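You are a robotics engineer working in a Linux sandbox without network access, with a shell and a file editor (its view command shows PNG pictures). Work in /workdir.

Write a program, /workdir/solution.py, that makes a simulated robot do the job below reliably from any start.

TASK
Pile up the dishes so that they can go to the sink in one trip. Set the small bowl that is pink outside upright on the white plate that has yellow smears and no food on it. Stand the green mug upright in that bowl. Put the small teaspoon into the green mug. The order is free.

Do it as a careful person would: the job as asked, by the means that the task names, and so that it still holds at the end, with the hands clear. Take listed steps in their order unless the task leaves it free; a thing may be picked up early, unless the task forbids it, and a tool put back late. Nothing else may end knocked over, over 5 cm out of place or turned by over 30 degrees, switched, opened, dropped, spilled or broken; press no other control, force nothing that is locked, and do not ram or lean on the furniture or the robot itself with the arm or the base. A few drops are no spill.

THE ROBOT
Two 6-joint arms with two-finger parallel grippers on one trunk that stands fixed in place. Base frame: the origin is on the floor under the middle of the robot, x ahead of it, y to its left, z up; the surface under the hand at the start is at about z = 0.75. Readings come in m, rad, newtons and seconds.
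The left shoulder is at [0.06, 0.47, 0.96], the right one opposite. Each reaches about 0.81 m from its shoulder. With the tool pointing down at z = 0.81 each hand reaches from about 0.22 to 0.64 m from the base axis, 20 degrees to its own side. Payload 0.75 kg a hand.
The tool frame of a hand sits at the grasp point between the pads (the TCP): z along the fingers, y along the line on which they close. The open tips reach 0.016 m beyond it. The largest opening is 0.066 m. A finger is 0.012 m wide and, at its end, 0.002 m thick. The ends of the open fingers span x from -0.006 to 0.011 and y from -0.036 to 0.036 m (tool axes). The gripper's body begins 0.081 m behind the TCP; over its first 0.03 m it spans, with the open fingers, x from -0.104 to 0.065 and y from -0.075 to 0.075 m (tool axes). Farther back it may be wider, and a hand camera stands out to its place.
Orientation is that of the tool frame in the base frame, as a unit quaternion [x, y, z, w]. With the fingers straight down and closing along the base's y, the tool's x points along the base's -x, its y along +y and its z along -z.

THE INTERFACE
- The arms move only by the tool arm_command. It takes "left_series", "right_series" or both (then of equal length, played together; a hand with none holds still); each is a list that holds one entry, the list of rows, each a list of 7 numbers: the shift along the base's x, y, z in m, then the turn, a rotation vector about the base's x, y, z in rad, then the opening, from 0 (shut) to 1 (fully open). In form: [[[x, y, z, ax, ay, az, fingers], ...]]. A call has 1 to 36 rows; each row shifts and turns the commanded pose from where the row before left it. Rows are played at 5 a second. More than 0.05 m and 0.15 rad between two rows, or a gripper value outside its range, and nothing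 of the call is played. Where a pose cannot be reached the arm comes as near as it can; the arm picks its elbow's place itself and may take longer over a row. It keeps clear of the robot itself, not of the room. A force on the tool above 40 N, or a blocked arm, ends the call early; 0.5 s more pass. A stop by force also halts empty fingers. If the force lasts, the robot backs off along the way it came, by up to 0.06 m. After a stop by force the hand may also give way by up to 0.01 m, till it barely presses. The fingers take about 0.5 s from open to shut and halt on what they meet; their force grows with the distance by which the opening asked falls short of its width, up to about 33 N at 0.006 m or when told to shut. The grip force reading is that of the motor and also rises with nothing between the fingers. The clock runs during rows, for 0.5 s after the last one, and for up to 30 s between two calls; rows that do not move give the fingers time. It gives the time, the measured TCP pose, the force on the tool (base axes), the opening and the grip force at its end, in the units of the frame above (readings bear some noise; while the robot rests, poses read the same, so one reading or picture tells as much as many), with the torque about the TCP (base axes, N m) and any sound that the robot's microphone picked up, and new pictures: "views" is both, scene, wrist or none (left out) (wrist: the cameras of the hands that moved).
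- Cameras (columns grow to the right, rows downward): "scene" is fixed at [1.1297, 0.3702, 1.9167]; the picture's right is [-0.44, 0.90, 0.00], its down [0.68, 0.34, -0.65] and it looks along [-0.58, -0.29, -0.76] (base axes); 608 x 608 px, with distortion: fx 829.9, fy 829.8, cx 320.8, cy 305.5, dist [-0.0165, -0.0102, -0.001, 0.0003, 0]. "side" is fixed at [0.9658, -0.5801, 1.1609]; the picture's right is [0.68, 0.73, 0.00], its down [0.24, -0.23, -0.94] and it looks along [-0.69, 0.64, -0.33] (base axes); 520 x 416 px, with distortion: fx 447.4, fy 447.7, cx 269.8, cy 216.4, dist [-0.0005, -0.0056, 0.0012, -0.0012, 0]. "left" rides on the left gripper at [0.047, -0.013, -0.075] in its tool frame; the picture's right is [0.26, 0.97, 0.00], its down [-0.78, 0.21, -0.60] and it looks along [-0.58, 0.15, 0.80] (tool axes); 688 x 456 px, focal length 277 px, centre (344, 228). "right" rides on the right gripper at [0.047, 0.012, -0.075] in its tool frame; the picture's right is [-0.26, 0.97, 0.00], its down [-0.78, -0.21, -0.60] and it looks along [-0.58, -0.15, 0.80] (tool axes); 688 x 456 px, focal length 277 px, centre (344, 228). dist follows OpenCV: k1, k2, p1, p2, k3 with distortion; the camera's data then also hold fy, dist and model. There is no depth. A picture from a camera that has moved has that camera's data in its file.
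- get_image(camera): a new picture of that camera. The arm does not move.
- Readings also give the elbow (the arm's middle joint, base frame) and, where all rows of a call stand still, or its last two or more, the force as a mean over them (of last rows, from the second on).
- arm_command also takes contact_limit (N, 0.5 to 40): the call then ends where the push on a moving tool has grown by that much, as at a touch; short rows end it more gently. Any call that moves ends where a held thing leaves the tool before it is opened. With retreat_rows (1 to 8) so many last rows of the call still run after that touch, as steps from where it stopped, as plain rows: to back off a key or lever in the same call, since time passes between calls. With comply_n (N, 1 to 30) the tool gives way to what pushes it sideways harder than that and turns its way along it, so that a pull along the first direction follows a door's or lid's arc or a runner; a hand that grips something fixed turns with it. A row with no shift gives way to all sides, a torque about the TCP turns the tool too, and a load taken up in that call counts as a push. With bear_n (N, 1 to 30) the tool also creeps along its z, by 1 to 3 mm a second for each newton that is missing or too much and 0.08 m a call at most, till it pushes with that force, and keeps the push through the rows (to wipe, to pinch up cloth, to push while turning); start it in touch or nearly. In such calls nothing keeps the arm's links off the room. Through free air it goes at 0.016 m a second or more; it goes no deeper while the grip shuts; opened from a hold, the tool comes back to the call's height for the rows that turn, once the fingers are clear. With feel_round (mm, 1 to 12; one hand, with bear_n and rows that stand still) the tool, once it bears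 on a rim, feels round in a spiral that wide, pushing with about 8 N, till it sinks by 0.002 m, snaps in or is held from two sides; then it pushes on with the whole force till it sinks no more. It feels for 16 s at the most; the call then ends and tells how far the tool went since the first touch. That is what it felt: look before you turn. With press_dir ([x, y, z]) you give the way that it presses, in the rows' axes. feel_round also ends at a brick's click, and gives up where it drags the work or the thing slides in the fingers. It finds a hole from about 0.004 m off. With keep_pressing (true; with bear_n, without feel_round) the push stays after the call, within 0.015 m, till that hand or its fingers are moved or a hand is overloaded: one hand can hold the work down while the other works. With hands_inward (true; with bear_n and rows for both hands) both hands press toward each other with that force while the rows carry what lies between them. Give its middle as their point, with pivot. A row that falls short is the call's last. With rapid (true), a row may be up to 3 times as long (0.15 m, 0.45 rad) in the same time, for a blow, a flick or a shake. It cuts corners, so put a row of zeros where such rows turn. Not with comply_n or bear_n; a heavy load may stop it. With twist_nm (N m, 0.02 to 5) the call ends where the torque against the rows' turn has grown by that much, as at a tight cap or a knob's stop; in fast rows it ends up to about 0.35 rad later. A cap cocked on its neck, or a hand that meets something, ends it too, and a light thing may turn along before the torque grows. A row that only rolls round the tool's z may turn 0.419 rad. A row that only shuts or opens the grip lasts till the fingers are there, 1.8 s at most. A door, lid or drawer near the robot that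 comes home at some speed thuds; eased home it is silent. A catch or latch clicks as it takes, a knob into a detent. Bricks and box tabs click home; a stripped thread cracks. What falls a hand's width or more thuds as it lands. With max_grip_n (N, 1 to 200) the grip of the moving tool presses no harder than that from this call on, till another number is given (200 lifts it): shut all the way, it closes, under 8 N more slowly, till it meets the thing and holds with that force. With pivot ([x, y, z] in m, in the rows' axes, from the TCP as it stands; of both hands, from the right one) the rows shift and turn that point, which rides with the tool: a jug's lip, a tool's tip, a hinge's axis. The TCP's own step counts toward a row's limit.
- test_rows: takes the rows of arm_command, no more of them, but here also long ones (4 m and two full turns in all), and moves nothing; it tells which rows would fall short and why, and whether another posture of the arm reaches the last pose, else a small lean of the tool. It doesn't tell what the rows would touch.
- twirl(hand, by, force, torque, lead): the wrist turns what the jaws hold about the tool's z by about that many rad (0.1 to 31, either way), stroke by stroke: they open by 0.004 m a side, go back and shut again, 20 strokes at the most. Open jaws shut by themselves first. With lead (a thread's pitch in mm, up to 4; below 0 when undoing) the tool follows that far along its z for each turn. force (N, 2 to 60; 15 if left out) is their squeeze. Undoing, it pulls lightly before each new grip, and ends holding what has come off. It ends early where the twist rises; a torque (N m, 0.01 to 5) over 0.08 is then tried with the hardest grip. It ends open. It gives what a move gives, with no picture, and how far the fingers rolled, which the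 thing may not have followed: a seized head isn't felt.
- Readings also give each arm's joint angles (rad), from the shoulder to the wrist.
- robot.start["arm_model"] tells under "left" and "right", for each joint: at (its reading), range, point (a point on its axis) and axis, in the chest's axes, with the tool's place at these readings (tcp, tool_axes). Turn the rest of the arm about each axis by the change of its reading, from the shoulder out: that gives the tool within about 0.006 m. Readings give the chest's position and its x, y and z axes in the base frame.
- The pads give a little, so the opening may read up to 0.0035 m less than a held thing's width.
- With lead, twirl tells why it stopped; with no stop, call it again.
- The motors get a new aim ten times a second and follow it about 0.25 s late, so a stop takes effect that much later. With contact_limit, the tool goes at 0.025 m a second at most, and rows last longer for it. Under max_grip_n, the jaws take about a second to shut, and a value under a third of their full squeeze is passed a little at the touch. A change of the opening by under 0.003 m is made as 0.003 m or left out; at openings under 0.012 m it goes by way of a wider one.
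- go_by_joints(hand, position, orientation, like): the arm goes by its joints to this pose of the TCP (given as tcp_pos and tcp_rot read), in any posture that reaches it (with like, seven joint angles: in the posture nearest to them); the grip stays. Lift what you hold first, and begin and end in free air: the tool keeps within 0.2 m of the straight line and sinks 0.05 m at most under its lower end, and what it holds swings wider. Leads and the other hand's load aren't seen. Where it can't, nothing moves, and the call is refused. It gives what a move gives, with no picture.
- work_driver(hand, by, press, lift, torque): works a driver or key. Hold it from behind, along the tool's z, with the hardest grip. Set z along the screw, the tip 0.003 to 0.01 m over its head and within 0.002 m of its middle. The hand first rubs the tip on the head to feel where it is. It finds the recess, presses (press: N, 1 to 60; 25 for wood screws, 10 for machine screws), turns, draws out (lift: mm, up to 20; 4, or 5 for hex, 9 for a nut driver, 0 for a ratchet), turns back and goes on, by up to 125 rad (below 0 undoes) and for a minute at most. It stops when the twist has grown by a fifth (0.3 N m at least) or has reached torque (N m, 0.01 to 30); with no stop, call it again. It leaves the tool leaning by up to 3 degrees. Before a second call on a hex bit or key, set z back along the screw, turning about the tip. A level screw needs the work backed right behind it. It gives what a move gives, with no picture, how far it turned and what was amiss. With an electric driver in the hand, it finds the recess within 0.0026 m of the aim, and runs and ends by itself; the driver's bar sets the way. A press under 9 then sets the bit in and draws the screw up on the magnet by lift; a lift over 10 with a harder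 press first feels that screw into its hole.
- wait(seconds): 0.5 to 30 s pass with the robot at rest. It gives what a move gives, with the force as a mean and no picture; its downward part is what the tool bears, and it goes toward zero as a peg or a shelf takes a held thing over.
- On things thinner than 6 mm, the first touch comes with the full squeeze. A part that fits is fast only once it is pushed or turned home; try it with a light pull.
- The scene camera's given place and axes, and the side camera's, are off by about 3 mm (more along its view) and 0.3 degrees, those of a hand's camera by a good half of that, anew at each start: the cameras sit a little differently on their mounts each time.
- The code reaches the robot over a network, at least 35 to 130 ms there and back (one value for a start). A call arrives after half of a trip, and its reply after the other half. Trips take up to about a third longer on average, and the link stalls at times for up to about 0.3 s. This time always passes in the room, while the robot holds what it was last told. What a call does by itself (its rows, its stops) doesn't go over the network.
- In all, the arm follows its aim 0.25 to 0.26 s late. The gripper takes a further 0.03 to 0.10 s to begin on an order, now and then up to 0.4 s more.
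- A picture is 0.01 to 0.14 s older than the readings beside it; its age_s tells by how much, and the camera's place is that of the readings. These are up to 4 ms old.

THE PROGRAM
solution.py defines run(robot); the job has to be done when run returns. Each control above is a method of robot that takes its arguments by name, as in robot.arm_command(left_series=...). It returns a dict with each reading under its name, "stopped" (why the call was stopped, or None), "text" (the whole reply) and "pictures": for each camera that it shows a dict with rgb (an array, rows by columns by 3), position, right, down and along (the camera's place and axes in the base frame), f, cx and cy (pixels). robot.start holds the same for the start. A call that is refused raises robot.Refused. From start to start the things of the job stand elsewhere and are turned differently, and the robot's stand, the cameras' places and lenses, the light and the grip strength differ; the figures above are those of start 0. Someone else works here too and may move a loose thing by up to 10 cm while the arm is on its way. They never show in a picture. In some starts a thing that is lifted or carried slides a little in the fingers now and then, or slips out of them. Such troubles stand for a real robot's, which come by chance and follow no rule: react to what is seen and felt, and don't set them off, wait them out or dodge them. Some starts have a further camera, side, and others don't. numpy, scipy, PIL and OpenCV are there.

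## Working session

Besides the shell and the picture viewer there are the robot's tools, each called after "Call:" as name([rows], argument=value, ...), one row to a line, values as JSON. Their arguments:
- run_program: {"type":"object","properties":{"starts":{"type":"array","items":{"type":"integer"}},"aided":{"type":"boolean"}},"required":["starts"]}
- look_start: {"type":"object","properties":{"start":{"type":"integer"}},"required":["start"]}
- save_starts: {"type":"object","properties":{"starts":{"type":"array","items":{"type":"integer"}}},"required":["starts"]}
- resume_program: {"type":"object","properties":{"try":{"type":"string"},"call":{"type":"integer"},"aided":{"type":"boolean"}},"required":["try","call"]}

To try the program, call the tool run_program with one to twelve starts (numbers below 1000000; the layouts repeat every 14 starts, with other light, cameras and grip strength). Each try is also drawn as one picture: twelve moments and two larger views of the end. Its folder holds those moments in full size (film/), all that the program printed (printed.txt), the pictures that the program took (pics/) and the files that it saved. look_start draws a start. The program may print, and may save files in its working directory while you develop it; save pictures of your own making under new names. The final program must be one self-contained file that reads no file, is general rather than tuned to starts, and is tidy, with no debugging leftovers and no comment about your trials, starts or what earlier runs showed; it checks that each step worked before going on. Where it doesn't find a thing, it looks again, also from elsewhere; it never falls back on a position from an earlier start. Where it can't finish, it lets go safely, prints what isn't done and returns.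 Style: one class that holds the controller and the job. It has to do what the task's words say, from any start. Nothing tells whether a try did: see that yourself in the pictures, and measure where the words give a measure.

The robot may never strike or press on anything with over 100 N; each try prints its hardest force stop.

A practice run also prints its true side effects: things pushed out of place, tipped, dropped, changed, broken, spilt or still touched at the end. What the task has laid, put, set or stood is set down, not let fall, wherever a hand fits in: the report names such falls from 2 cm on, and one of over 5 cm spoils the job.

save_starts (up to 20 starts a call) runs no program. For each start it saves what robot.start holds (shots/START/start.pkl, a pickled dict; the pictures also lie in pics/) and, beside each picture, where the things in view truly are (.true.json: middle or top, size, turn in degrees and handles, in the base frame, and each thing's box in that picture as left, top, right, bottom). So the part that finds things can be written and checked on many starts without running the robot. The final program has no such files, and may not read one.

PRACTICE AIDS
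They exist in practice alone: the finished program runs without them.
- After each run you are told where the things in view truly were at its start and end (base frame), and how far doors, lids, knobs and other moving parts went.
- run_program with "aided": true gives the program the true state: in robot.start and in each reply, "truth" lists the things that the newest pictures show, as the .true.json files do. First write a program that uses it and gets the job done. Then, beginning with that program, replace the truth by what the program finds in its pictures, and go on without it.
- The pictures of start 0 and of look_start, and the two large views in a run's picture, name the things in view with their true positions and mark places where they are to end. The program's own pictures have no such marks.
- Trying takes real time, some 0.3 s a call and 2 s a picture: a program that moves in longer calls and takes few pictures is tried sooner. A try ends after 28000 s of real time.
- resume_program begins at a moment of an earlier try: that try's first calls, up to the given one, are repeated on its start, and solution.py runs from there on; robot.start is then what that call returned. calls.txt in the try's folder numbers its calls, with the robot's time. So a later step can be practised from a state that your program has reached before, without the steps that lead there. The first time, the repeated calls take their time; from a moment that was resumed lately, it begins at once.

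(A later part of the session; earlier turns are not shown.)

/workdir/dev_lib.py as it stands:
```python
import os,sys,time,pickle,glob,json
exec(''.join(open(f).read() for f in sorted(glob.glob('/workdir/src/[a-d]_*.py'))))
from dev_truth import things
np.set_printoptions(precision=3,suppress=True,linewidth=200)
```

```bash
cd /workdir && sed -n 380,730p src/d_job.py
```

```text
        share = np.linspace(0, 1, 30)
        points = np.r_[underside(name), placed(hold, BODY)]
        for angle in (swing, swing - 2 * np.pi * np.sign(swing)):
            frames = pose(start[:3, 3] + share[:, None] * (goal[:3, 3] - start[:3, 3]),
                          about('z', angle * (share - 1) + yaw_of(goal)))
            rises = rise_over(placed(frames, points), np.r_[self.obstacles(name), TABLE_TOP], 0.022)
            path = self.solve(hand, shifted(frames, ramped(rises, frames[:, :3, 3])[:, None] * UP) @ hold)
            if self.smooth(path):
                return path
        return None

    def cheapest(self, way, name, goals, onward):
        """The cheapest hand, grasp and goal with which a thing can be carried; `onward` is each goal's own cost."""
        takes, holds, risks = grasps(name)
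        options = []
        for hand in HANDS:
            first, start = self.hold_costs(hand, name, self.things[name][None], takes)
            first = first[0] + risks * (1.0 if way == 'direct' else 0.5)
            usable = np.argsort(first)[:min(np.isfinite(first).sum(), 40000 // len(goals))]
            second, end = self.hold_costs(hand, name, goals, holds[usable])
            total = first[usable] + second + onward[:, None] + 0.08 * np.square(end - start[:, usable])[..., 3:].sum(-1)
            for goal, hold in zip(*np.unravel_index(np.argsort(total, axis=None)[:60], total.shape)):
                options.append(SimpleNamespace(way=way, cost=total[goal, hold], hand=hand, goal=goals[goal],
                                               take=takes[usable[hold]], hold=holds[usable[hold]]))
        for option in sorted((option for option in options if option.cost < np.inf), key=lambda option: option.cost):
            gripped = self.things[name] @ option.take @ np.linalg.inv(option.hold)
            if hangs(option.goal) or self.route(option.hand, name, option.hold, gripped, option.goal) is not None:
                return option
        return SimpleNamespace(cost=np.inf)

    def free_spots(self, name):
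        """Poses on the table amid the dishes at which a thing can be left for another grasp, and what each costs."""
        frame, obstacles = self.things[name], self.obstacles(name)
        spots = on_level(((0.32, 0.6), (-0.3, 0.26)), 0.05)
        room = clearance(spots[:, None, :3, 3] - UP, obstacles)
        spots = spots[room >= min(0.095, room.max())]
        spots = (spots[:, None] @ pose(rotation=about('z', circle(12 if name == 'spoon' else 4)))).reshape(-1, 4, 4)
        ways = np.linspace(frame[:3, 3], spots[:, :3, 3], 12, axis=1)
        over_others = np.clip(1 - clearance(ways - UP, obstacles) / 0.05, 0, 2)
        return spots, 3.0 * apart(spots, frame) + over_others + 0.1 * marks_under(self.backdrop, name, frame, spots)

    def onward_costs(self, name, spots, goals):
        """What it would cost to bring a thing from each of these spots to its support."""
        takes, holds, risks = grasps(name)
        costs = np.full(len(spots), np.inf)
        for hand in HANDS:
            last = self.hold_costs(hand, name, goals, holds)[0].min(0) + risks
            usable = np.argsort(last)[:40]
            costs = np.minimum(costs, (self.hold_costs(hand, name, spots, takes[usable])[0] + last[usable]).min(1))
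        return costs

    def plan(self, name, aside=False):
        """Which hand takes a thing how, and where it goes: directly to its support, or first to a free spot."""
        goals = resting_poses(name, self.things[SUPPORT[name]])
        options = [self.cheapest('direct', name, goals, np.full(len(goals), np.inf if aside else 0.0))]
        if options[0].cost > 4.0:
            spots, costs = self.free_spots(name)
            options.append(self.cheapest('relay', name, spots, 3.0 + costs + self.onward_costs(name, spots, goals)))
        best = min(options, key=lambda option: option.cost)
        if best.cost == np.inf:
            self.false_spoons += [self.spoon_found] * (name == 'spoon')
            raise RuntimeError(f'no hand can bring the {name} to the {SUPPORT[name]}')
        return best

    # ---- handling

    def approach(self, name, aside):
        """Bring open fingers just above a thing, following the thing if it has been moved."""
        for _ in range(4):
            plan, planned = self.plan(name, aside), self.things[name]
            hand = plan.hand
            self.park(HANDS[hand == 'left'])
            if name == 'spoon' and plan.way == 'direct':
                # Shut fingers will hide the mug, so the hand is checked against it now.
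                self.opening[hand] = 1.0
                tool = shifted(plan.goal @ plan.hold, 0.13 * UP)
                camera_up = tool @ pose(rotation=about('z', np.pi * (tool[2, 0] < 0)))
                self.swing(hand, camera_up if strain(self.solve(hand, camera_up)) < 1.2 else tool)
                self.look(hand)
            skew = np.linalg.norm(turn_between(plan.hold, plan.take))
            self.opening[hand] = max(OPEN_GAP[name], 0.03 / np.cos(skew)) / FULL_GAP
            self.swing(hand, shifted(standing_off(planned @ plan.take), 0.015 * UP))
            for _ in range(4):
                self.sight(hand, name)
                if apart(self.things[name], planned) > 0.03 or np.linalg.norm(turn_between(self.things[name], planned)) > 0.3:
                    break
                above, tool = raised(self.things[name] @ plan.take, HOVER[name]), self.tool(hand)
                if np.linalg.norm((above - tool)[:3, 3]) < 0.012 and np.linalg.norm(turn_between(above, tool)) < 0.1:
                    return plan
                self.glide(hand, above, tolerance=0.005)
        raise RuntimeError(f'the {name} does not stay in its place')

    def sight(self, hand, name, height_known=False):
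        """Make sure of a thing's place, as the hand's own camera sees it."""
        if name == 'spoon':
            view = behind(self.snap(hand), self.standing(), 4)
            spreads = (0.014, 0.012, 0.002 if height_known else 0.006, 0.06, 0.05, 0.07)
            spoon = fitted_spoon(view, levelled(self.things[name]), spreads)
            if spoon is not None:
                self.things[name] = spoon
                return
            self.false_spoons.append(self.spoon_found)
        elif name in self.look(hand).anywhere:
            return
        raise RuntimeError(f'the {name} is not where it was')

    def reach(self, name, plan):
        """Bring the open fingers round a thing. For the spoon they feel for the table."""
        hand = plan.hand
        for _ in range(3):
            grasp = self.things[name] @ plan.take
            self.glide(hand, raised(grasp, 0.018 if name == 'spoon' else 0.04), tolerance=0.004)
            if name == 'spoon':
                self.land(hand, grasp[2, 3], 0.02)
                lowest = placed(self.tool(hand), TIPS * (1, self.gap[hand], 1))[:, 2].min()
                self.error[hand] = self.error[hand] + np.r_[(TABLE - lowest) * UP, 0.0, 0.0, 0.0]
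            else:
                self.glide(hand, grasp, 0.01)
            self.sight(hand, name, height_known=True)
            tool = self.tool(hand)
            miss = (self.things[name] @ plan.take - tool)[:3, 3]
            if np.linalg.norm(miss) < 0.012 and abs(miss @ tool[:3, 1]) < 0.007:
                return
            self.glide(hand, raised(tool, HOVER[name]), tolerance=0.02)
            if np.linalg.norm(miss) > 0.04:
                break
        raise RuntimeError(f'the fingers do not get round the {name}')

    def pick(self, name, plan):
        hand = plan.hand
        # For the flat spoon the fingertips have to stay on the table as they shut.
        self.set_gap(hand, 0.0, (name == 'spoon') * (0.003 + abs(self.tool(hand)[2, 1]) * self.gap[hand] / 2))
        if not HOLDING_GAP < self.gap[hand] < WIDEST_HOLD[name]:
            raise RuntimeError(f'the fingers did not shut on the {name} as they should')
        # The pads centre and align the thing; within their plane it stays as it lay.
        tool = self.tool(hand)
        off = np.linalg.inv(tool) @ self.things[name] @ plan.take
        off = nudged(np.eye(4), np.r_[off[:3, 3], turn_between(np.eye(4), off)] * (1, 0, 1, 0, 1, 0))
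        self.held = SimpleNamespace(hand=hand, name=name, pose=off @ np.linalg.inv(plan.hold), overlap=overlap(name, plan.hold),
                                    origin=self.things[name] @ plan.take @ np.linalg.inv(plan.hold))
        if name in ROUND and stretch(self.joints[hand]) > 0.5:
            # A stretched arm gets a load up only if it is drawn in briskly as it rises.
            inward = 0.04 * unit((SHOULDER[hand] - tool[:3, 3]) * (1, 1, 0))
            self.follow(hand, self.solve(hand, straight(tool, shifted(tool, inward + 0.06 * UP))), 0.03)
            self.held.origin = shifted(self.held.origin, inward)
        else:
            self.glide(hand, shifted(tool, 0.025 * UP), 0.01, 0.01)
        self.check_hold()

    def check_hold(self):
        """Look at the held thing, which may have slid in the fingers."""
        held = self.held
        if self.gap[held.hand] < HOLDING_GAP:
            raise RuntimeError(f'the {held.name} has slipped out of the fingers')
        seen = self.look(held.hand)
        tool = self.tool(held.hand)
        frame = tool @ held.pose
        if held.name == 'spoon' and hangs(frame) and clearance(placed(frame, SPOON[-1:]), self.obstacles()) > 0.005:
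            if (swung := swung_spoon(seen.scene, self.backdrop, tool, frame)) is not None:
                held.pose = np.linalg.inv(tool) @ swung
        self.things[held.name] = tool @ held.pose
        return seen

    def held_badly(self):
        """Whether a dish has slid down to the fingertips."""
        held = self.held
        return held.name in ROUND and overlap(held.name, np.linalg.inv(held.pose)) < min(held.overlap - 0.008, 0.014)

    def carry(self, goals, height):
        """Bring the held thing to a height above the best of these poses, and give that pose's index."""
        hand, name, hold = self.held.hand, self.held.name, np.linalg.inv(self.held.pose)
        costs, joints = self.hold_costs(hand, name, goals, hold[None], 1.15)
        costs = costs[:, 0] + 0.3 * np.square(joints[:, 0] - self.joints[hand])[:, 3:].sum(1)
        for best in [index for index in np.argsort(costs) if costs[index] < np.inf]:
            above = shifted(goals[best], height * UP)
            if hangs(above) or hangs(self.things[name]):
                self.swing(hand, above @ hold)
            elif (path := self.route(hand, name, hold, self.things[name], above)) is not None:
                self.follow(hand, path, 0.02)
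            else:
                continue
            self.settle(hand, above @ hold)
            return best
        raise RuntimeError(f'the {name} cannot be carried to its place')

    def deliver(self, spot=None):
        """Carry the held thing to its support, or else to a spot on the table, and set it down."""
        hand, name = self.held.hand, self.held.name
        support = SUPPORT[name] if spot is None else None

        def goals():
            return resting_poses(name, self.things[support]) if support else spot[None]

        hover = ROUND[support].height - ROUND[support].floor + 0.025 if support else 0.025
        best = self.carry(goals(), hover + 0.04 * (support == 'mug'))
        for _ in range(4):
            seen = self.check_hold()
            if support and support not in seen.anywhere:
                raise RuntimeError(f'the {support} is not where it was')
            goal = goals()[best]
            if apart(self.things[name], goal) > 0.02 or np.linalg.norm(turn_between(self.things[name], goal)) > 0.25:
                best = self.carry(goals(), hover)
            elif apart(self.things[name], goal) > 0.006 or self.things[name][2, 3] > goal[2, 3] + hover + 0.02:
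                self.glide(hand, shifted(goal, hover * UP) @ np.linalg.inv(self.held.pose))
            else:
                break
        else:
            raise RuntimeError(f'the {name} does not come to rest above its place')
        self.glide(hand, shifted(goal, 0.022 * UP) @ np.linalg.inv(self.held.pose), 0.012)
        self.check_hold()
        if apart(goals()[best], goal) > 0.015:
            raise RuntimeError(f'the {support} has moved')
        goal = goals()[best] @ np.linalg.inv(self.held.pose)
        self.glide(hand, shifted(goal, 0.01 * UP), 0.008)
        # A push through the spoon would rock the mug, so the spoon is let go just short of the floor.
        self.land(hand, goal[2, 3] + 0.007 * (support == 'mug'), 0.0)
        self.let_go(hand)
        self.spoon_put |= support == 'mug'

    def let_go(self, hand):
        if self.held:
            self.things[self.held.name] = self.tool(hand) @ self.held.pose
        self.held = None
        self.set_gap(hand, min(max(self.gap[hand] + 0.023, 0.03), FULL_GAP))
        self.glide(hand, raised(self.tool(hand), 0.05), 0.012, 0.02)

    def back_off(self):
        """After a trouble: put down what is still held, and draw the hand away."""
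        for hand in HANDS:
            if np.abs(self.joints[hand] - PARKED).max() < 0.1:
                continue
            with suppress(RuntimeError, self.robot.Refused):
                self.send(hand, np.zeros((2, 6)))
                if self.held and self.gap[hand] > HOLDING_GAP:
                    self.glide(hand, shifted(self.tool(hand), 0.03 * UP), tolerance=0.02)
                    self.check_hold()
                    self.deliver(self.held.origin)
                    continue
            with suppress(RuntimeError, self.robot.Refused):
                if self.held and self.gap[hand] > HOLDING_GAP:
                    tool = self.tool(hand)
                    lowest = placed(tool @ self.held.pose, underside(self.held.name))[:, 2].min()
                    self.land(hand, tool[2, 3] - lowest + TABLE, 0.0)
            with suppress(RuntimeError, self.robot.Refused):
                self.let_go(hand)

    # ---- the steps

    def vantage(self, target, distance):
        """Look down on a point with the camera of whichever hand gets there best."""
        yaw, tilt = grid(circle(24), np.radians([10, 20, 30, 40])).T
        tools = pose(target + distance * UP, about('z', yaw) @ about('y', np.pi + tilt)) @ pose(-CAMERA)
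        room = clearance(placed(tools, np.r_[BODY, FINGERS]), self.obstacles())
        joints = {hand: self.solve(hand, tools) for hand in HANDS}
        costs = {hand: strain(angles) + 0.1 * stretch(angles) + (tilt - 0.45) ** 2 + 9 * (room < 0.04)
                 for hand, angles in joints.items()}
        hand = min(HANDS, key=lambda hand: costs[hand].min())
        if costs[hand].min() > 1.3:
            return None
        self.park(HANDS[hand == 'left'])
        self.opening[hand] = 1.0
        self.swing(hand, tools[costs[hand].argmin()])
        return self.look(hand)

    def search(self, name):
        """Look for a thing from above, with the hands' cameras."""
        for target in on_level(((0.33, 0.6), (-0.3, 0.31)), 0.2):
            seen = self.vantage(target[:3, 3], 0.32)
            area = around(target, 0.22)
            if seen and (self.note_spoon(seen.wrist, area) if name == 'spoon' else self.relocate(seen.wrist, name, area, 0.3)):
                if name != 'spoon':
                    self.rest_on_support(seen.wrist, name)
                return
        self.false_spoons = []
        self.vain_searches += 1
        raise RuntimeError(f'the {name} was not found')

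    def sits(self, name):
        """Whether the bowl or the mug stands upright amid its support."""
        return (self.stacked(name) and apart(self.things[name], self.things[SUPPORT[name]]) < 0.022
                and tilt_of(self.things[name]) < 10 + 2 * self.reseatings)

    def undone(self):
        """The things that are not in their places yet, in the order in which they are to be moved."""
        self.survey()
        for name in ('plate', 'bowl', 'mug'):
            if name not in self.things:
                self.search(name)
        spoon_in_doubt = self.spoon_put or 'spoon' not in self.things
        for distance, aside in ((0.16, 0.0), (0.15, 0.025), (0.15, -0.025)):
            if self.sits('bowl') and self.stacked('mug') and (spoon_in_doubt or not self.sits('mug')):
                seen = self.vantage(self.things['mug'][:3, 3] + (0.0, aside, ROUND['mug'].height), distance)
                if spoon_in_doubt:
                    spoon = seen and spoon_in_mug(seen.wrist, self.things['mug'])
                    self.spoon_put, spoon_in_doubt = spoon is not None, spoon is None
                    if self.spoon_put:
                        self.things['spoon'] = spoon
        left = [name for name in ('bowl', 'mug') if not self.sits(name)]
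        return left + ['spoon'] * bool(left or not self.spoon_put)

    def move(self, name):
        """Bring a thing to its place, or a step nearer to it."""
        aside = name == 'bowl' and self.stacked('mug')
        if aside:
            name = 'mug'
        if name not in self.things:
            self.search(name)
        if name == 'mug' and self.handle_votes[0] < 0.1:
            self.vantage(self.things[name][:3, 3] + ROUND[name].height * UP, 0.2)
        plan = self.approach(name, aside)
        if name == 'mug' and self.stacked(name):
            self.reseatings += 1
            if self.spoon_put:
                self.things.pop('spoon', None)
        self.reach(name, plan)
        self.pick(name, plan)
        if self.held_badly() and self.held.origin[2, 3] < TABLE + 0.01:
            self.deliver(self.held.origin)
        else:
            self.deliver(plan.goal if plan.way == 'relay' else None)

    def run(self):
        left = list(SUPPORT)
        for moves_left in range(MOST_MOVES, -1, -1):
            try:
                left = self.undone()
                if not left or not moves_left:
                    break
                self.move(left[0])
            except (RuntimeError, self.robot.Refused) as trouble:
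                print('Trouble:', trouble)
                self.back_off()
                if self.vain_searches == 2:
                    break
        for hand in HANDS:
            with suppress(RuntimeError, self.robot.Refused):
                self.park(hand)
        for name in left:
            print(f'Not done: the {name} was not seen in its place {"on" if name == "bowl" else "in"} the {SUPPORT[name]}.')


def run(robot):
    DishPiler(robot).run()
```

```bash
cd /workdir && cat src/z_dev.py && cat dev_log.py && cat edit.py && cat show.sh && ls
```

```text
# ---- dev tail
import copy as _copy, pickle as _pickle, traceback as _tb, time as _time
np.set_printoptions(precision=3, suppress=True, linewidth=200)
_NM = {'curry plate': 'plate', 'small bowl': 'bowl', 'mug': 'mug', 'teaspoon': 'spoon'}


class _Spy:
    def __init__(s, robot):
        s.r = robot; s.start = robot.start; s.Refused = robot.Refused; s.n = 0; s.log = []; s.truth = {}; s.inhand = None; s.last = robot.start
        s.keep('start', {}, robot.start)

    def keep(s, name, kw, rep):
        small = {k: v for k, v in rep.items() if k != 'pictures'}
        small['pictures'] = {c: {k: v for k, v in p.items() if k != 'rgb'} for c, p in (rep.get('pictures') or {}).items()}
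        s.log.append((s.n, name, kw, small)); s.last = rep if "clock" in rep else s.last
        T = rep.get('truth')
        if isinstance(T, dict): T = T.get('things')
        for t in T or []:
            if t['name'] in _NM and not (t['name'] == 'mug' and abs(t['yaw'] - 110) < 0.2 and t['centre'][0] > 0.6): s.truth[_NM[t['name']]] = t
        if rep.get('stopped'): print(s.n, 'STOPPED', rep['stopped'][:70])
        job = getattr(s, 'job', None) if 'job' in vars(s) else None
        if job and job.held and 'clock' in rep and job.held.name in s.truth:
            h, t = job.held.hand, s.truth[job.held.name]
            job.take_readings(rep); tool = job.tool(h)
            c = (np.array(t['centre']) - tool[:3, 3]) @ tool[:3, :3] * 1000
            now = np.r_[c, job.gap[h] * 4000]
            if s.inhand is None or s.inhand[0] is not job.held: s.inhand = (job.held, now)
            if np.abs(now - s.inhand[1]).max() > 7: print(s.n, 'SLIDE', job.held.name, np.round(now - s.inhand[1])[:3], 'g%.4f T%d z%.3f' % (job.gap[h], t['tilt'], t['centre'][2]))
            s.inhand = (job.held, now)

    def __getattr__(s, name):
        def call(**kw):
            s.n += 1
            rep = getattr(s.r, name)(**kw); s.keep(name, kw, rep); return rep
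        return call


class _Dev(DishPiler):
    snaps = []

    def state(self):
        return _copy.deepcopy({k: v for k, v in vars(self).items() if k not in ('robot', 'plan', 'backdrop')})

    def show(self, tag):
        out = []
        for n, f in self.things.items():
            t = self.robot.truth.get(n)
            held = self.held and self.held.name == n
            if held or tag == 'SURVEY' or n == getattr(self, 'now', None):
                s = '%s%s (%.3f %.3f %.3f t%.0f)' % (n[0], '*' if held else '', *f[:3, 3], tilt_of(f))
                if t:
                    c = placed(f, np.array([{'plate': (0, 0, .014), 'bowl': (0, 0, .031), 'mug': (.019, 0, .0475), 'spoon': (0, 0, .007)}[n]]))[0]
                    s += '[%.0f %.0f %.0f T%d]' % (*(1000 * (c - t['centre'])), t['tilt'])
                out.append(s)
        print(self.robot.n, '%.0fs' % self.robot.last['clock'], tag, ' '.join(out))

    def look(self, hand):
        before, n = self.state(), self.robot.n
        seen = super().look(hand)
        if self.held: self.things[self.held.name] = self.tool(hand) @ self.held.pose
        self.snaps.append(('look', hand, n, before, self.state(), dict(self.robot.truth)))
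        self.show('look %s S:%s W:%s e%s r%s g%.4f' % (hand[0], ''.join(sorted(x[0] for x in seen.anywhere)), ''.join(sorted(x[0] for x in seen.in_wrist)),
                  np.round(self.error[hand][:3] * 1000).astype(int).tolist(), np.round(np.degrees(self.error[hand][3:]), 1).tolist(), self.gap[hand]))
        return seen

    def survey(self):
        for hand in HANDS:
            self.park(hand)
        before, n = self.state(), self.robot.n
        out = super().survey()
        self.snaps.append(('survey', None, n, before, self.state(), dict(self.robot.truth)))
        self.show('SURVEY')
        return out

    def sight(self, hand, name, height_known=False):
        before, n = self.state(), self.robot.n
        try:
            super().sight(hand, name, height_known)
        finally:
            if name == 'spoon':
                self.snaps.append(('sight', hand, n, before, self.state(), dict(self.robot.truth)))
                self.show('sight z%.3f' % self.tool(hand)[2, 3])

    def undone(self):
        out = super().undone(); print('UNDONE', out); return out

    def plan(self, name, aside=False):
        p = super().plan(name, aside); self.now = name
        print('PLAN', name, p.hand, '%.2f' % p.cost, p.way, 'elbow %.2f' % self.solve(p.hand, self.things[name] @ p.take)[2], 'tilt %.0f %.0f' % (180 - tilt_of(self.things[name] @ p.hold), 180 - tilt_of(p.goal @ p.hold)), 'along %.0f skew %.0f' % (1000 * placed(p.hold, 0.016 * UP[None])[0, 0], np.degrees(turn_between(p.hold, p.take)[2])) if name == 'spoon' else '')
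        return p

    def land(self, hand, expected, beyond):
        n = self.robot.n
        out = super().land(hand, expected, beyond)
        print(self.robot.n, 'land', np.round([1000 * (e[3][hand + '_tcp_pos'][2] + self.error[hand][2] - expected) for e in self.robot.log if e[0] >= n and 'clock' in e[3]], 1))
        return out

    def settle(self, hand, goal, tolerance=0.003):
        n = self.robot.n; e0 = np.linalg.norm(goal[:3, 3] - self.tool(hand)[:3, 3])
        super().settle(hand, goal, tolerance)
        self.snaps.append(('settle', e0, self.robot.n - n, np.linalg.norm(goal[:3, 3] - self.tool(hand)[:3, 3]), tolerance))


_Job = _Dev


def run(robot):
    spy = _Spy(robot); t0 = _time.time()
    try:
        spy.job = _Job(spy); spy.job.run()
    except Exception:
        print(_tb.format_exc()[-900:])
    print(' ' * 2600); print('TILTS', {k[0]: v['tilt'] for k, v in spy.truth.items()})
    print('END calls', spy.n, 'clock', spy.last['clock'], 'cpu %.0f' % _time.process_time())
    _pickle.dump((spy.log, _Dev.snaps), open('log.pkl', 'wb'))
from dev_lib import *
R=glob.glob(f'/workdir/runs/{sys.argv[1]}*')[0]; log,snaps=pickle.load(open(R+'/log.pkl','rb'))
a,b=int(sys.argv[2]),int(sys.argv[3])
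for n,name,kw,rep in log:
    if a<=n<=b and name!='get_image' and 'clock' in rep:
        h='left' if 'left_series' in kw else 'right'
        q=np.array(rep[h+'_joint angles'])[[0,1,3,4,5,6]]
        rows=np.array(kw[h+'_series'][0]) if h+'_series' in kw else np.zeros((1,7))
        print(n,h[0],len(rows),'d',np.round(rows[:,:3].sum(0)*1000).astype(int),'q',np.round(q,2),'p',np.round(rep[h+'_tcp_pos'],3),'F',np.round(rep[h+'_contact_force']).astype(int),'g%.4f'%rep[h+'_finger_gap'],(rep['stopped'] or '')[:18])
def sub(f,a,b):
    f='/workdir/src/'+{'a':'a_head.py','b':'b_vision.py','c':'c_arms.py','d':'d_job.py','z':'z_dev.py'}[f]
    s=open(f).read(); assert s.count(a)==1,(a,s.count(a)); open(f,'w').write(s.replace(a,b))
def cut(f,a,b,new):
    f='/workdir/src/'+{'a':'a_head.py','b':'b_vision.py','c':'c_arms.py','d':'d_job.py','z':'z_dev.py'}[f]
    s=open(f).read(); assert s.count(a)==1,(a,s.count(a)); i=s.index(a); k=s.index(b,i) if b else len(s); open(f,'w').write(s[:i]+new+s[k:])
#!/bin/sh
# show.sh RUN FROM WIDTH : compact printed log
f=$(ls -d /workdir/runs/$1*|head -1)/printed.txt
tail -n +${2:-1} $f | grep -v '^    ' | sed -E 's/ p \([^)]*\)(\[[^]]*\])?//; s/0\.([0-9]{3})/.\1/g; s/ e\[[^]]*\] r\[[^]]*\]//; s/ look//' | cut -c1-${3:-150}
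build.sh
dev_b1.py
dev_c1.py
dev_e1.py
dev_f1.py
dev_f2.py
dev_g1.py
dev_g2.py
dev_g3.py
dev_g4.py
dev_g5.py
dev_g6.py
dev_g7.py
dev_h1.py
dev_h2.py
dev_h3.py
dev_h4.py
dev_h5.py
dev_h6.py
dev_k1.py
dev_k2.py
dev_k3.py
dev_k4.py
dev_k5.py
dev_k6.py
dev_k7.py
dev_k8.py
dev_kin.py
dev_lib.py
dev_log.py
dev_m1.py
dev_m10.py
dev_m2.py
dev_m3.py
dev_m4.py
dev_m5.py
dev_m6.py
dev_m7.py
dev_m8.py
dev_m9.py
dev_p1.py
dev_p2.py
dev_p3.py
dev_p4.py
dev_p5.py
dev_p6.py
dev_p7.py
dev_plan.py
dev_plan2.py
dev_plan3.py
dev_plan4.py
dev_q1.py
dev_s1.py
dev_s2.py
dev_s3.py
dev_s4.py
dev_s5.py
dev_s6.py
dev_s7.py
dev_s8.py
dev_s9.py
dev_show.py
dev_t1.py
dev_t2.py
dev_truth.py
dev_v1.py
dev_v2.py
dev_v3.py
dev_view.py
dev_vis.py
dev_w.py
dev_w1.py
dev_w2.py
dev_w3.py
edit.py
pics
runs
shots
show.sh
slips.sh
solution.py
src
start0
viz
```

```bash
cd /workdir && cat src/b_vision.py
```

```text
# -------------------------------------------------------------------- vision

def project(view, points, camera=None):
    """Pixel columns and rows of base points; far outside for points behind."""
    camera = view.camera if camera is None else camera
    local = (points - camera[..., None, :3, 3]) @ camera[..., :3, :3]
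    depth = np.maximum(local[..., 2], 1e-4)
    x, y = local[..., 0] / depth, local[..., 1] / depth
    if view.dist is not None:
        k1, k2, p1, p2, k3 = view.dist
        r2 = np.minimum(x * x + y * y, 2.0)
        k = 1 + r2 * (k1 + r2 * (k2 + r2 * k3))
        x, y = (x * k + 2 * p1 * x * y + p2 * (r2 + 2 * x * x),
                y * k + p1 * (r2 + 2 * y * y) + 2 * p2 * x * y)
    return np.stack([view.fx * x + view.cx - 0.5, view.fy * y + view.cy - 0.5], -1)


def pixel_index(view, pixels):
    """Nearest rows and columns; what lies outside falls on the hidden border."""
    rows, columns = view.clear.shape
    return (np.clip(pixels[..., 1] + 0.5, 0, rows - 1).astype(np.intp),
            np.clip(pixels[..., 0] + 0.5, 0, columns - 1).astype(np.intp))


def disc(radius):
    return cv2.getStructuringElement(cv2.MORPH_ELLIPSE, (2 * radius + 1,) * 2)


def make_view(picture, cast=None, on_hand=False):
    """A picture with its camera, as colour maps relative to the table's own colour."""
    axes = np.array([picture['right'], picture['down'], picture['along']], float).T
    view = SimpleNamespace(
        camera=pose(picture['position'], Rotation.from_matrix(axes).as_matrix()),
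        fx=picture['f'], fy=picture.get('fy', picture['f']), cx=picture['cx'], cy=picture['cy'],
        dist=picture.get('dist'), on_hand=on_hand, votes={})
    rgb = cv2.GaussianBlur(np.asarray(picture['rgb'], np.float32), (0, 0), 0.6)
    view.clear = np.zeros(rgb.shape[:2], bool)
    view.clear[2:-2, 2:-2] = True

    index = pixel_index(view, project(view, grid(np.arange(0.24, 0.8, 0.01), np.arange(-0.4, 0.4, 0.01), [TABLE])))
    table = rgb[index][view.clear[index]]
    if len(table) < 200:
        table = rgb.reshape(-1, 3)[::29]
    bright = table.mean(1)
    table = table[bright >= 0.55 * np.percentile(bright, 90)]
    view.cast = np.median(table / (table.mean(1, keepdims=True) + 1e-3), 0) if cast is None else cast
    red, green, blue = cv2.split(rgb / (view.cast * max(np.median(table.mean(1)), 20.0)).astype(np.float32))

    total = red + green + blue + 0.25
    view.light = (red + green + blue) / 3
    view.maps = {'dark': -0.4 * np.log(total / 3),
                 'pink': np.clip(np.minimum(red + blue - 2 * green, 2 * (red - green)) / total, 0, 1),
                 'green': np.clip((green - np.maximum(red, blue)) / total, 0, 1),
                 'yellow': (np.minimum(red, green) - blue) / total,
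                 'brown': np.minimum(red - green, green - blue) / total,
                 'teal': (np.minimum(green, blue) - red) / total}
    view.painted = {'pink': view.maps['pink'] > 0.08, 'green': view.maps['green'] > 0.06}
    black = (view.light < 0.3) & ~view.painted['pink'] & ~view.painted['green']
    if on_hand:
        # The fingers reach no higher into the picture than this.
        black[:int(view.cy - 0.34 * view.fy)] = False
    black = cv2.morphologyEx(black.astype(np.uint8), cv2.MORPH_OPEN, disc(3))
    _, labels, sizes, _ = cv2.connectedComponentsWithStats(black)
    robot = sizes[:, cv2.CC_STAT_AREA] > 4000
    robot[labels[~view.clear]], robot[0] = True, False
    view.clear &= cv2.dilate(robot[labels].astype(np.uint8), disc(3)) == 0
    view.open_to = {'pink': view.clear & ~view.painted['green'], 'green': view.clear & ~view.painted['pink']}
    view.open_to['dark'] = view.open_to['pink'] & view.open_to['green']
    return view


def without(view, hidden):
    return SimpleNamespace(**{**vars(view), 'open_to': {colour: mask & ~hidden for colour, mask in view.open_to.items()}})


def behind(view, things, margin=2):
    """The view without the pixels that these round things cover."""
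    for name, frame in things.items():
        view = without(view, silhouette(view, name, frame, margin))
    return view


def within_bowl(view, frame):
    """The view without the bowl's own wall, which hides the foot of what stands in it."""
    opening = covered(view, placed(frame, rim_points('bowl', 40) * (0.9, 0.9, 1)))
    return without(view, silhouette(view, 'bowl', frame, 2) & ~opening)


def edge_votes(view, colour, slack):
    """Per direction (16) and pixel: does the colour rise that way within `slack` pixels?"""
    if (colour, slack) not in view.votes:
        across = cv2.Sobel(view.maps[colour], cv2.CV_32F, 1, 0) / 4
        down = cv2.Sobel(view.maps[colour], cv2.CV_32F, 0, 1) / 4
        size = np.hypot(across, down) + 1e-6
        low, high = (0.03, 0.09) if colour == 'dark' else (0.012, 0.035)
        strength = np.clip((size - low) / (high - low), 0, 1) * view.clear
        layers = []
        for angle in circle(16):
            agreement = (across * np.float32(np.cos(angle)) + down * np.float32(np.sin(angle))) / size
            layer = strength * np.clip((agreement - 0.85) / 0.1, 0, 1)
            layers.append(cv2.dilate((255 * layer).astype(np.uint8), disc(slack)))
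        view.votes[colour, slack] = np.stack(layers)
    return view.votes[colour, slack]


def rim_points(name, count):
    return ROUND[name].ring * heading(circle(count)) + ROUND[name].rim * UP


def outward(pixels):
    """Normals of a projected rim that is seen from its open side."""
    along = np.roll(pixels, -1, -2) - np.roll(pixels, 1, -2)
    return unit(np.stack([-along[..., 1], along[..., 0]], -1))


def wall_points(name, count):
    """Points on the coloured outside, and their normals."""
    height, radius = ROUND[name].wall.T
    around = heading(circle(count))[:, None]
    normals = unit(around - np.gradient(radius, height)[:, None] * UP)
    return (radius[:, None] * around + height[:, None] * UP).reshape(-1, 3), normals.reshape(-1, 3)


def rim_votes(view, name, frames, slack, camera, count):
    """For points round a rim: whether its edge shows there, whether they are in sight, and their pixels."""
    shape = ROUND[name]
    pixels = project(view, placed(frames, rim_points(name, count)), camera)
    normals, index = outward(pixels), pixel_index(view, pixels)
    direction = np.round(np.arctan2(normals[..., 1], normals[..., 0]) * 8 / np.pi).astype(np.intp) % 16
    layers = edge_votes(view, shape.colour, slack)
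    votes = layers[(direction, *index)]
    if name == 'cup':
        votes = np.maximum(votes, layers[((direction + 8) % 16, *index)])
    return votes / 255, view.open_to[shape.colour][index], pixels


def evidence(view, name, frames, slack, camera=None, count=32):
    """How well a view bears out a round thing at these poses: about 0.5 and more
    where it is, 0 where it is out of sight, below 0 where it is not."""
    shape = ROUND[name]
    camera = view.camera if camera is None else camera
    open_to = view.open_to[shape.colour]
    eye = np.einsum('...ji,...j->...i', frames[..., :3, :3], camera[..., :3, 3] - frames[..., :3, 3])
    sees_inside = eye[..., 2] > shape.rim
    votes, in_sight, _ = rim_votes(view, name, frames, slack, camera, count)
    score = sees_inside * (in_sight * (votes - 0.3)).mean(-1)
    if shape.wall is None:
        return score

    painted = view.painted[shape.colour]
    index = pixel_index(view, project(view, placed(frames, rim_points(name, 12) * (0.8, 0.8, 1)), camera))
    score = score - sees_inside * painted[index].mean(-1)
    points, normals = wall_points(name, count // 2)
    facing = np.maximum((unit(eye[..., None, :] - points) * normals).sum(-1) - 0.2, 0)
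    index = pixel_index(view, project(view, placed(frames, points), camera))
    agreed = (facing * open_to[index] * (2 * painted[index] - 1)).sum(-1)
    return score + 0.6 * agreed / (facing.sum(-1) + 0.01 * len(points))


def outline(view, name, frame, camera, count=96):
    """Points of a thing that show as edges, and the way in which its colour rises there."""
    shape = ROUND[name]
    points = rim_points(name, count)
    normals = outward(project(view, placed(frame, points), camera))
    if (camera[:3, 3] - frame[:3, 3]) @ frame[:3, 2] < shape.rim:
        points, normals = points[:0], normals[:0]
    if shape.wall is None:
        return points, normals
    wall = wall_points(name, 60)[0]
    pixels = np.clip(project(view, placed(frame, wall), camera), -1e4, 1e4).astype(np.float32)
    hull = cv2.convexHull(pixels, returnPoints=False)[:, 0]
    points, normals = [points], [normals]
    for first, second in zip(hull, np.roll(hull, -1)):
        along = pixels[second] - pixels[first]
        if min(wall[first, 2], wall[second, 2]) < shape.wall[-1, 0]:
            pieces = int(np.linalg.norm(wall[second] - wall[first]) / 0.004) + 1
            points.append(wall[first] + (np.arange(pieces)[:, None] + 0.5) / pieces * (wall[second] - wall[first]))
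            normals.append(np.tile(unit(np.array([-along[1], along[0]])), (pieces, 1)))
    return np.concatenate(points), np.concatenate(normals)


def edge_offsets(view, colour, pixels, normals, reach):
    """How far along the normals the real edges lie, in pixels, with weights."""
    steps = np.arange(-reach - 1, reach + 1.01, 0.25)
    line = np.clip(pixels[:, None] + steps[:, None] * normals[:, None], -9, 9999)
    profile = map_coordinates(view.maps[colour], [line[..., 1], line[..., 0]], order=1)
    rise, steps = profile[:, 8:] - profile[:, :-8], steps[4:-4]
    best = (np.minimum(rise, 0.1) * np.exp(-0.5 * (steps / reach) ** 2) + rise).argmax(1)
    each = np.arange(len(pixels))
    usable = view.open_to[colour][pixel_index(view, line[each, best + 4])] & (best > 0) & (best < len(steps) - 1)
    return steps[best], usable * np.clip((rise[each, best] - 0.015) / 0.05, 0, 1)


def fit_outlines(sightings, start, information, reaches=(7, 5, 4, 3, 2, 2)):
    """Robust least squares on the things' edges; gives the unknowns and their covariance.

    sightings(x) lists (view, name, thing's pose, camera's pose) for the unknowns
    x, which have a prior of zero with the given information matrix.
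    """
    x = np.array(start, float)
    for reach in reaches:
        seen = sightings(x)
        outlines = [outline(*sighting) for sighting in seen]

        def drawn(changed):
            return [project(view, placed(frame, points), camera)
                    for (view, _, frame, camera), (points, _) in zip(changed, outlines)]

        pixels = drawn(seen)
        found = [edge_offsets(view, ROUND[name].colour, at, normals, reach)
                 for (view, name, _, _), at, (_, normals) in zip(seen, pixels, outlines)]
        offsets, weights = (np.concatenate(part) for part in zip(*found))
        pixels, normals = np.concatenate(pixels), np.concatenate([normals for _, normals in outlines])
        slopes = np.array([((np.concatenate(drawn(sightings(x + change))) - pixels) * normals).sum(1) / 1e-5
                           for change in 1e-5 * np.eye(len(x))]).T * (weights > 0)[:, None]
        step = np.zeros(len(x))
        for spread in np.array([1.0, 0.8, 0.6, 0.6, 0.6]) * reach:
            trust = 0.15 * weights / (1 + ((offsets - slopes @ step) / spread) ** 2) ** 2
            total = slopes.T @ (slopes * trust[:, None]) + information
            step = np.linalg.solve(total, slopes.T @ (trust * offsets) - information @ x)
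        x += step
    return x, np.linalg.inv(total)


def peaks(frames, scores, least, distance, most=6):
    """The best scoring poses that lie at least `distance` apart."""
    found, scores = [], scores.copy()
    while len(found) < most and scores.max() >= least:
        best = scores.argmax()
        found.append((frames[best], scores[best]))
        scores[apart(frames, frames[best]) < distance] = -np.inf
    return found


def best_poses(view, name, frames, step):
    """Those of the poses, about `step` apart, that a view bears out best."""
    distance = np.linalg.norm(view.camera[:3, 3] - frames[:, :3, 3].mean(0) - ROUND[name].rim * UP)
    slack = int(np.clip(np.round(0.75 * step * view.fx / distance), 2, 7))
    scores = [evidence(view, name, part, slack) for part in np.array_split(frames, len(frames) // 4000 + 1)]
    return peaks(frames, np.concatenate(scores), 0.15, ROUND[name].radius)


def refined(view, name, frame, freedom):
    """A pose fitted to one view, within the given spreads, and its evidence."""
    change, _ = fit_outlines(lambda x: [(view, name, nudged(frame, x), view.camera)], np.zeros(6),
                             np.diag(1 / np.square(freedom)), (5, 3, 2))
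    frame = nudged(frame, change)
    return frame, evidence(view, name, frame, 2, count=80)


def plate_marks(view, frame):
    """How yellow a plate's smears are, and what share of its well is covered by food."""
    spots = grid(*[np.arange(-0.085, 0.086, 0.003)] * 2)
    radius = np.linalg.norm(spots, axis=1)
    index = pixel_index(view, project(view, placed(frame, np.c_[spots, np.interp(radius, (0.05, 0.07), (0.008, 0.025))])))
    shown = view.open_to['dark'][index] & (view.maps['teal'][index] < 0.04)
    yellow = view.maps['yellow'][index][shown & (radius < 0.085)]
    brown = view.maps['brown'][index][shown & (radius < 0.055)]
    if len(yellow) < 1200 or len(brown) < 400:
        return 0.0, 0.0
    return np.percentile(yellow, 90) - np.percentile(yellow, 30), np.mean(brown > 0.05)


def covered(view, points, margin=0):
    """The pixels within the hull of these points."""
    pixels = project(view, points)
    mask = np.zeros(view.clear.shape, np.uint8)
    if np.abs(pixels).max() < 2e4:
        cv2.fillConvexPoly(mask, cv2.convexHull(np.round(pixels).astype(np.int32)), 1)
    return cv2.dilate(mask, disc(margin)) > 0


def silhouette(view, name, frame, margin=0):
    """The pixels that a round thing covers, without any handle."""
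    shape = ROUND[name]
    points = rim_points(name, 40) * (shape.radius / shape.ring, shape.radius / shape.ring, 1)
    points = np.r_[points, points * (1, 1, 0.5) if shape.wall is None else wall_points(name, 40)[0]]
    return covered(view, placed(frame, points), margin)


def handle_evidence(view, frame):
    """For each of 72 turns of the mug about its axis, how well a view shows the handle there."""
    points = placed(frame @ pose(rotation=about('z', circle(72))), np.insert(HANDLE, 1, 0.0, axis=1))
    index = pixel_index(view, project(view, points))
    slack = int(np.clip(0.003 * view.fx / np.linalg.norm(view.camera[:3, 3] - points[0, 0]), 1, 8))
    telling = view.open_to['green'] & ~silhouette(view, 'mug', frame, 2 * slack)
    green = cv2.dilate((view.painted['green'] & telling).astype(np.uint8), disc(slack))
    return (telling[index] * (2.0 * green[index] - 1)).mean(-1)


def spoon_points(along, across, margin=0.0):
    """Points of the spoon: `across` runs from -1 to 1 over its width plus a margin."""
    along, across = grid(along, across).T
    half = np.interp(along, SPOON[:, 0], SPOON[:, 1]) + margin
    return np.c_[along, across * half, np.interp(along, SPOON[:, 0], SPOON[:, 2])]


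def spoon_evidence(view, frames, grain, slack=0, head_only=False):
    """How well a view shows glinting metal against a plain ground at these poses (up to 1).

    `grain` is the number of pixels over which a sharp edge changes.
    """
    shade = view.maps['dark']
    if ('metal', grain, slack) not in view.votes:
        view.votes['metal', grain, slack] = (cv2.dilate(shade, disc(slack)),
                                             cv2.morphologyEx(shade, cv2.MORPH_GRADIENT, disc(grain)))
    darkest, glint = view.votes['metal', grain, slack]

    def at(points):
        return pixel_index(view, project(view, placed(frames, points)))

    ring = SPOON_HEAD + 0.031 * heading(circle(12))
    ground = at(ring if head_only else np.r_[spoon_points(np.arange(-0.07, 0.071, 0.014), (-1, 1), 0.010),
                                             spoon_points((-0.080, 0.079), (-1, 0, 1))])
    level = np.median(shade[ground], -1)[..., None]

    def odd(values):
        return np.clip((np.abs(values - level) - 0.05) / 0.11, 0, 1)

    def metal(index):
        shown = view.open_to['dark'][index]
        return (odd(darkest[index]) * shown).mean(-1) * np.clip(glint[index] * shown / 0.12, 0, 1).mean(-1)

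    clutter = np.where(view.open_to['dark'][ground], odd(shade[ground]), 0.6).mean(-1)
    head = metal(at(spoon_points(np.arange(0.032, 0.068, 0.008), (-0.75, 0, 0.75))))
    if head_only:
        return head - 1.3 * clutter
    return np.sqrt(head * metal(at(spoon_points(np.arange(-0.067, 0.026, 0.005), (-0.5, 0.5))))) - 1.3 * clutter


def find_spoons(view, area):
    """Spoon-like poses on the table within an area, with their evidence, best first."""
    head = pose(-SPOON_HEAD * (1, 0, 0))
    spots = pose(grid(np.arange(*area[0], 0.006), np.arange(*area[1], 0.006), [TABLE]))
    distance = np.linalg.norm(view.camera[:3, 3] - spots[:, :3, 3].mean(0))
    grain = int(np.clip(np.round(0.0025 * view.fx / distance), 2, 6))
    found = []
    for spot, _ in peaks(spots, spoon_evidence(view, spots @ head, grain, 1, head_only=True), 0.1, 0.02, most=10):
        moves = grid(*[(-0.005, 0.0, 0.005)] * 2, [0.0], [0.0], [0.0], circle(90))
        frames = nudged(spot, moves) @ head
        frame = frames[spoon_evidence(view, frames, grain, grain).argmax()]
        for step in (0.002, 0.001):
            moves = grid(*[np.arange(-2, 3) * step] * 2, [0.0], [0.0], [0.0], np.arange(-2, 3) * step * 15)
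            scores = spoon_evidence(view, nudged(frame, moves), grain)
            frame = nudged(frame, moves[np.argsort(scores)[-6:]].mean(0))
        found.append((frame, scores.max()))
    return sorted(found, key=lambda item: -item[1])


def edges_along(view, pixels, along, slack):
    """The votes for edges that run the given way at these pixels: those that darken to one side, and to the other."""
    direction = np.round(np.arctan2(along[..., 0], -along[..., 1]) * 8 / np.pi).astype(np.intp) % 8
    layers, index = edge_votes(view, 'dark', slack), pixel_index(view, pixels)
    return layers[(direction, *index)] / 255, layers[(direction + 8, *index)] / 255


def spoon_edges(view, frames, slack):
    """For the spoon at these poses, the pixels of its outline that show as a sharp edge, and those in sight."""
    corners = np.r_[SPOON, SPOON[-2::-1] * (1, -1, 1)]
    way = np.r_[0.0, np.cumsum(np.linalg.norm(np.diff(corners, axis=0), axis=1))]
    points = np.stack([np.interp(np.arange(0, way[-1], 0.003), way, values) for values in corners.T], -1)
    pixels = project(view, placed(frames, points))
    along = np.roll(pixels, -1, -2) - np.roll(pixels, 1, -2)
    lengths = np.linalg.norm(along, axis=-1).clip(0, 30) / 2 * view.open_to['dark'][pixel_index(view, pixels)]
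    return (lengths * np.maximum(*edges_along(view, pixels, along, slack))).sum(-1), lengths.sum(-1)


def searched(score, start, covariance):
    """The best scoring values within a prior, found by ever narrower sampling round the best so far."""
    random, root = np.random.default_rng(0), np.linalg.cholesky(covariance)
    best = np.zeros((1, len(start)))
    for scale, slack, count in ((1.3, 7, 2400), (0.5, 4, 900), (0.3, 4, 500), (0.17, 2, 400), (0.09, 2, 400)):
        steps = scale * random.standard_normal((count, len(start)))
        tries = np.r_[best, best[random.integers(len(best), size=count)] + steps]
        best = tries[np.argsort(0.005 * np.square(tries).sum(1) - score(start + tries @ root.T, slack))[:16]]
    return start + root @ best[:4].mean(0)


def best_pose(score, frames, spreads):
    """The best scoring of the poses frames(x), for unknowns x with these spreads."""
    return frames(searched(lambda x, slack: score(frames(x), slack), np.zeros(len(spreads)), np.diag(np.square(spreads))))


def fitted_spoon(view, frame, spreads):
    """The spoon's pose near a guess, either way round, as a close view shows it, or None if its outline does not show."""
    def score(frames, slack):
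        shown, in_sight = spoon_edges(view, frames, slack)
        return (shown - 0.5 * in_sight) / 400

    guesses = frame @ pose(rotation=about('z', circle(2)))
    frame = max((best_pose(score, lambda x: guess @ stepped(x), spreads) for guess in guesses), key=lambda fit: score(fit, 2))
    shown, in_sight = spoon_edges(view, frame, 2)
    return frame if shown > max(0.7 * in_sight, 180) else None


def spoon_contrast(view, change, frames, slack=0):
    """How much of a spoon's length stands out at these poses as a narrow strip in a map of change (up to 1)."""
    along = np.arange(-0.068, 0.0681, 0.004)
    head = np.interp(along, (0.02, 0.035), (0, 1))
    pixels = project(view, placed(frames, spoon_points(along, (0, 1)) - 0.003 * np.repeat(head, 2)[:, None] * UP))
    middle, side = pixels[..., ::2, :], pixels[..., 1::2, :]
    span = middle[..., -1:, :] - middle[..., :1, :]
    normal = unit(span) @ np.array([[0.0, 1.0], [-1.0, 0.0]])
    scale = view.fx / np.linalg.norm(frames[..., None, :3, 3] - view.camera[:3, 3], axis=-1)
    half = np.maximum(np.abs(((side - middle) * normal).sum(-1)), (0.001 + 0.004 * head) * scale) + 3 + slack

    def at(picture, way):
        return map_coordinates(picture, np.moveaxis(middle + way * half[..., None] * normal, -1, 0)[::-1], order=1)

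    on = at(cv2.dilate(change, disc(slack + 1)), 0)
    strip = np.clip((on - np.maximum(at(change, -1), at(change, 1))) / 0.12, 0, 1)
    length = np.linalg.norm(span, axis=-1) / (scale * np.ptp(along))
    return np.average(length * strip - 0.4 * np.clip(1 - on / 0.1, 0, 1), -1, 1 + 2 * head)


def side_on(view, frames):
    """1 where a camera sees a thing from the side, along its y, and 0 where it sees it from the front."""
    return np.abs((unit((view.camera[:3, 3] - frames[..., :3, 3]) * (1, 1, 0)) * frames[..., :3, 1]).sum(-1))


def swung_spoon(view, backdrop, tool, guess):
    """The pose of the hanging spoon if it has clearly swung in the fingers, else None.
    `backdrop` is an earlier view of the same camera."""
    change = np.abs(view.maps['dark'] - backdrop.maps['dark']).clip(0, 0.3)
    along = (placed(tool, 0.012 * UP[None])[0] - guess[:3, 3]) @ guess[:3, 0]
    pinch = pose((along, 0.0, np.interp(along, SPOON[:, 0], SPOON[:, 2])))

    def fit(swing):
        spreads = np.array([0.005, 0.004, 0.004, 0.15, swing, 0.03])
        frame = best_pose(lambda frames, slack: spoon_contrast(view, change, frames, (slack - 1) // 2),
                          lambda x: guess @ pinch @ stepped(np.clip(x, -2.5 * spreads, 2.5 * spreads)) @ np.linalg.inv(pinch),
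                          spreads)
        return frame, spoon_contrast(view, change, frame)

    frame, score = fit(0.25)
    return frame if side_on(view, tool) > 0.4 and score > max(fit(0.03)[1] + 0.2, 0.35) else None


def spoon_in_mug(view, mug):
    """The pose of a spoon that, seen from above, runs as a thin strip from the mug's floor up across its plain inside, or None."""
    side, aside, back = grid(circle(90), np.arange(-0.018, 0.019, 0.006), (0.01, 0.025)).T
    tips = aside[:, None] * heading(side + np.pi / 2) - back[:, None] * heading(side) + ROUND['mug'].floor * UP
    rims = 0.033 * heading(side) + ROUND['mug'].height * UP
    pixels = project(view, placed(mug, tips[:, None] + np.linspace(0.4, 0.95, 24)[:, None] * (rims - tips)[:, None]))
    along = pixels[:, -1:] - pixels[:, :1]
    strips = np.minimum(*edges_along(view, pixels, along, 4)).mean(1) * (np.linalg.norm(along[:, 0], axis=1) > 25)
    best = strips.argmax()
    if strips[best] < 0.4:
        return None
    down = unit(tips[best] - rims[best])
    across = unit(np.cross(UP, down))
    return mug @ pose(tips[best] - SPOON[-1, 0] * down, np.c_[down, across, np.cross(down, across)])


def shows(view, name, frame, slack=3):
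    """Whether a view bears out a round thing at this pose, as far as it is in sight."""
    votes, in_sight, pixels = rim_votes(view, name, frame, slack, view.camera, 120)
    lengths = in_sight * np.linalg.norm(np.roll(pixels, 1, 0) - pixels, axis=1).clip(0, 30)
    return (lengths @ votes > max(120, 0.5 * lengths.sum())
            or evidence(view, name, frame, slack, count=80) > max(0.08, 0.35 * in_sight.mean()))


def on_level(area, step, height=TABLE):
    return pose(grid(np.arange(*area[0], step), np.arange(*area[1], step), [height]))


def around(frame, reach):
    return [(middle - reach, middle + reach) for middle in frame[:2, 3]]


def find_round(view, name, area, height=TABLE):
    """Poses of round things of a kind that stand in an area, with their evidence, best first."""
    found = [refined(view, name, frame, LEVEL) for frame, _ in best_poses(view, name, on_level(area, 0.005, height), 0.005)]
    return sorted(found, key=lambda item: -item[1])


def find_painted(view, painted, radius, height, distance):
    """Places on the table above which a body of this size and paint shows."""
    spots = on_level(WORK_AREA, radius / 2)
    body = np.concatenate([radius * heading(circle(6)) + level * UP for level in np.linspace(0, height, 4)])
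    index = pixel_index(view, project(view, placed(spots, body)))
    scores = np.where(view.clear[index], 2.0 * painted[index] - 1, 0).mean(-1)
    return [frame for frame, _ in peaks(spots, scores, 0.3, distance, most=3)]


def find_clutter(view):
    """The other things on the table, as upright cylinders."""
    plates = [frame for frame, score in find_round(view, 'plate', WORK_AREA) if score > 0.2]
    for frame in plates:
        view = behind(view, {'plate': frame}, 5)
    cups = [frame for frame, score in find_round(view, 'cup', WORK_AREA) if score > 0.4]
    jugs = find_painted(view, (view.maps['teal'] > 0.05) & ~view.painted['green'], 0.04, 0.12, 0.15)
    trifles = find_painted(view, view.painted['pink'] & view.open_to['pink'], 0.012, 0.02, 0.08)
    kinds = ((plates, 0.1, 0.045), (cups, 0.05, 0.1), (jugs, 0.1, 0.24), (trifles, 0.05, 0.035))
    return np.reshape([[*frame[:2, 3], radius, TABLE + height] for frames, radius, height in kinds for frame in frames], (-1, 4)), view


def marks_under(view, name, frame, spots):
    """For a thing now at `frame`, how many points under it at each spot are out of sight or show a sharp edge."""
    marked = (cv2.morphologyEx(view.maps['dark'], cv2.MORPH_GRADIENT, disc(1)) > 0.14) | ~view.open_to['dark']
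    marked &= ~covered(view, placed(frame, underside(name)), 5)
    points = grid(*[np.arange(-0.08, 0.081, 0.004)] * 2, [0.0])
    points = points[np.abs(points[:, 1]) < 0.04 if name == 'spoon' else np.linalg.norm(points, axis=1) < 0.08]
    return marked[pixel_index(view, project(view, placed(spots, points)))].sum(-1)


def unseen(view, points):
    """Whether points are as low as a cup's rim, at places where a cup would not be fully in the picture."""
    pixels = project(view, points)
    return (points[..., 2] < TABLE + 0.125) & ((pixels < 15) | (pixels > np.subtract(view.clear.shape[::-1], 15))).any(-1)
```

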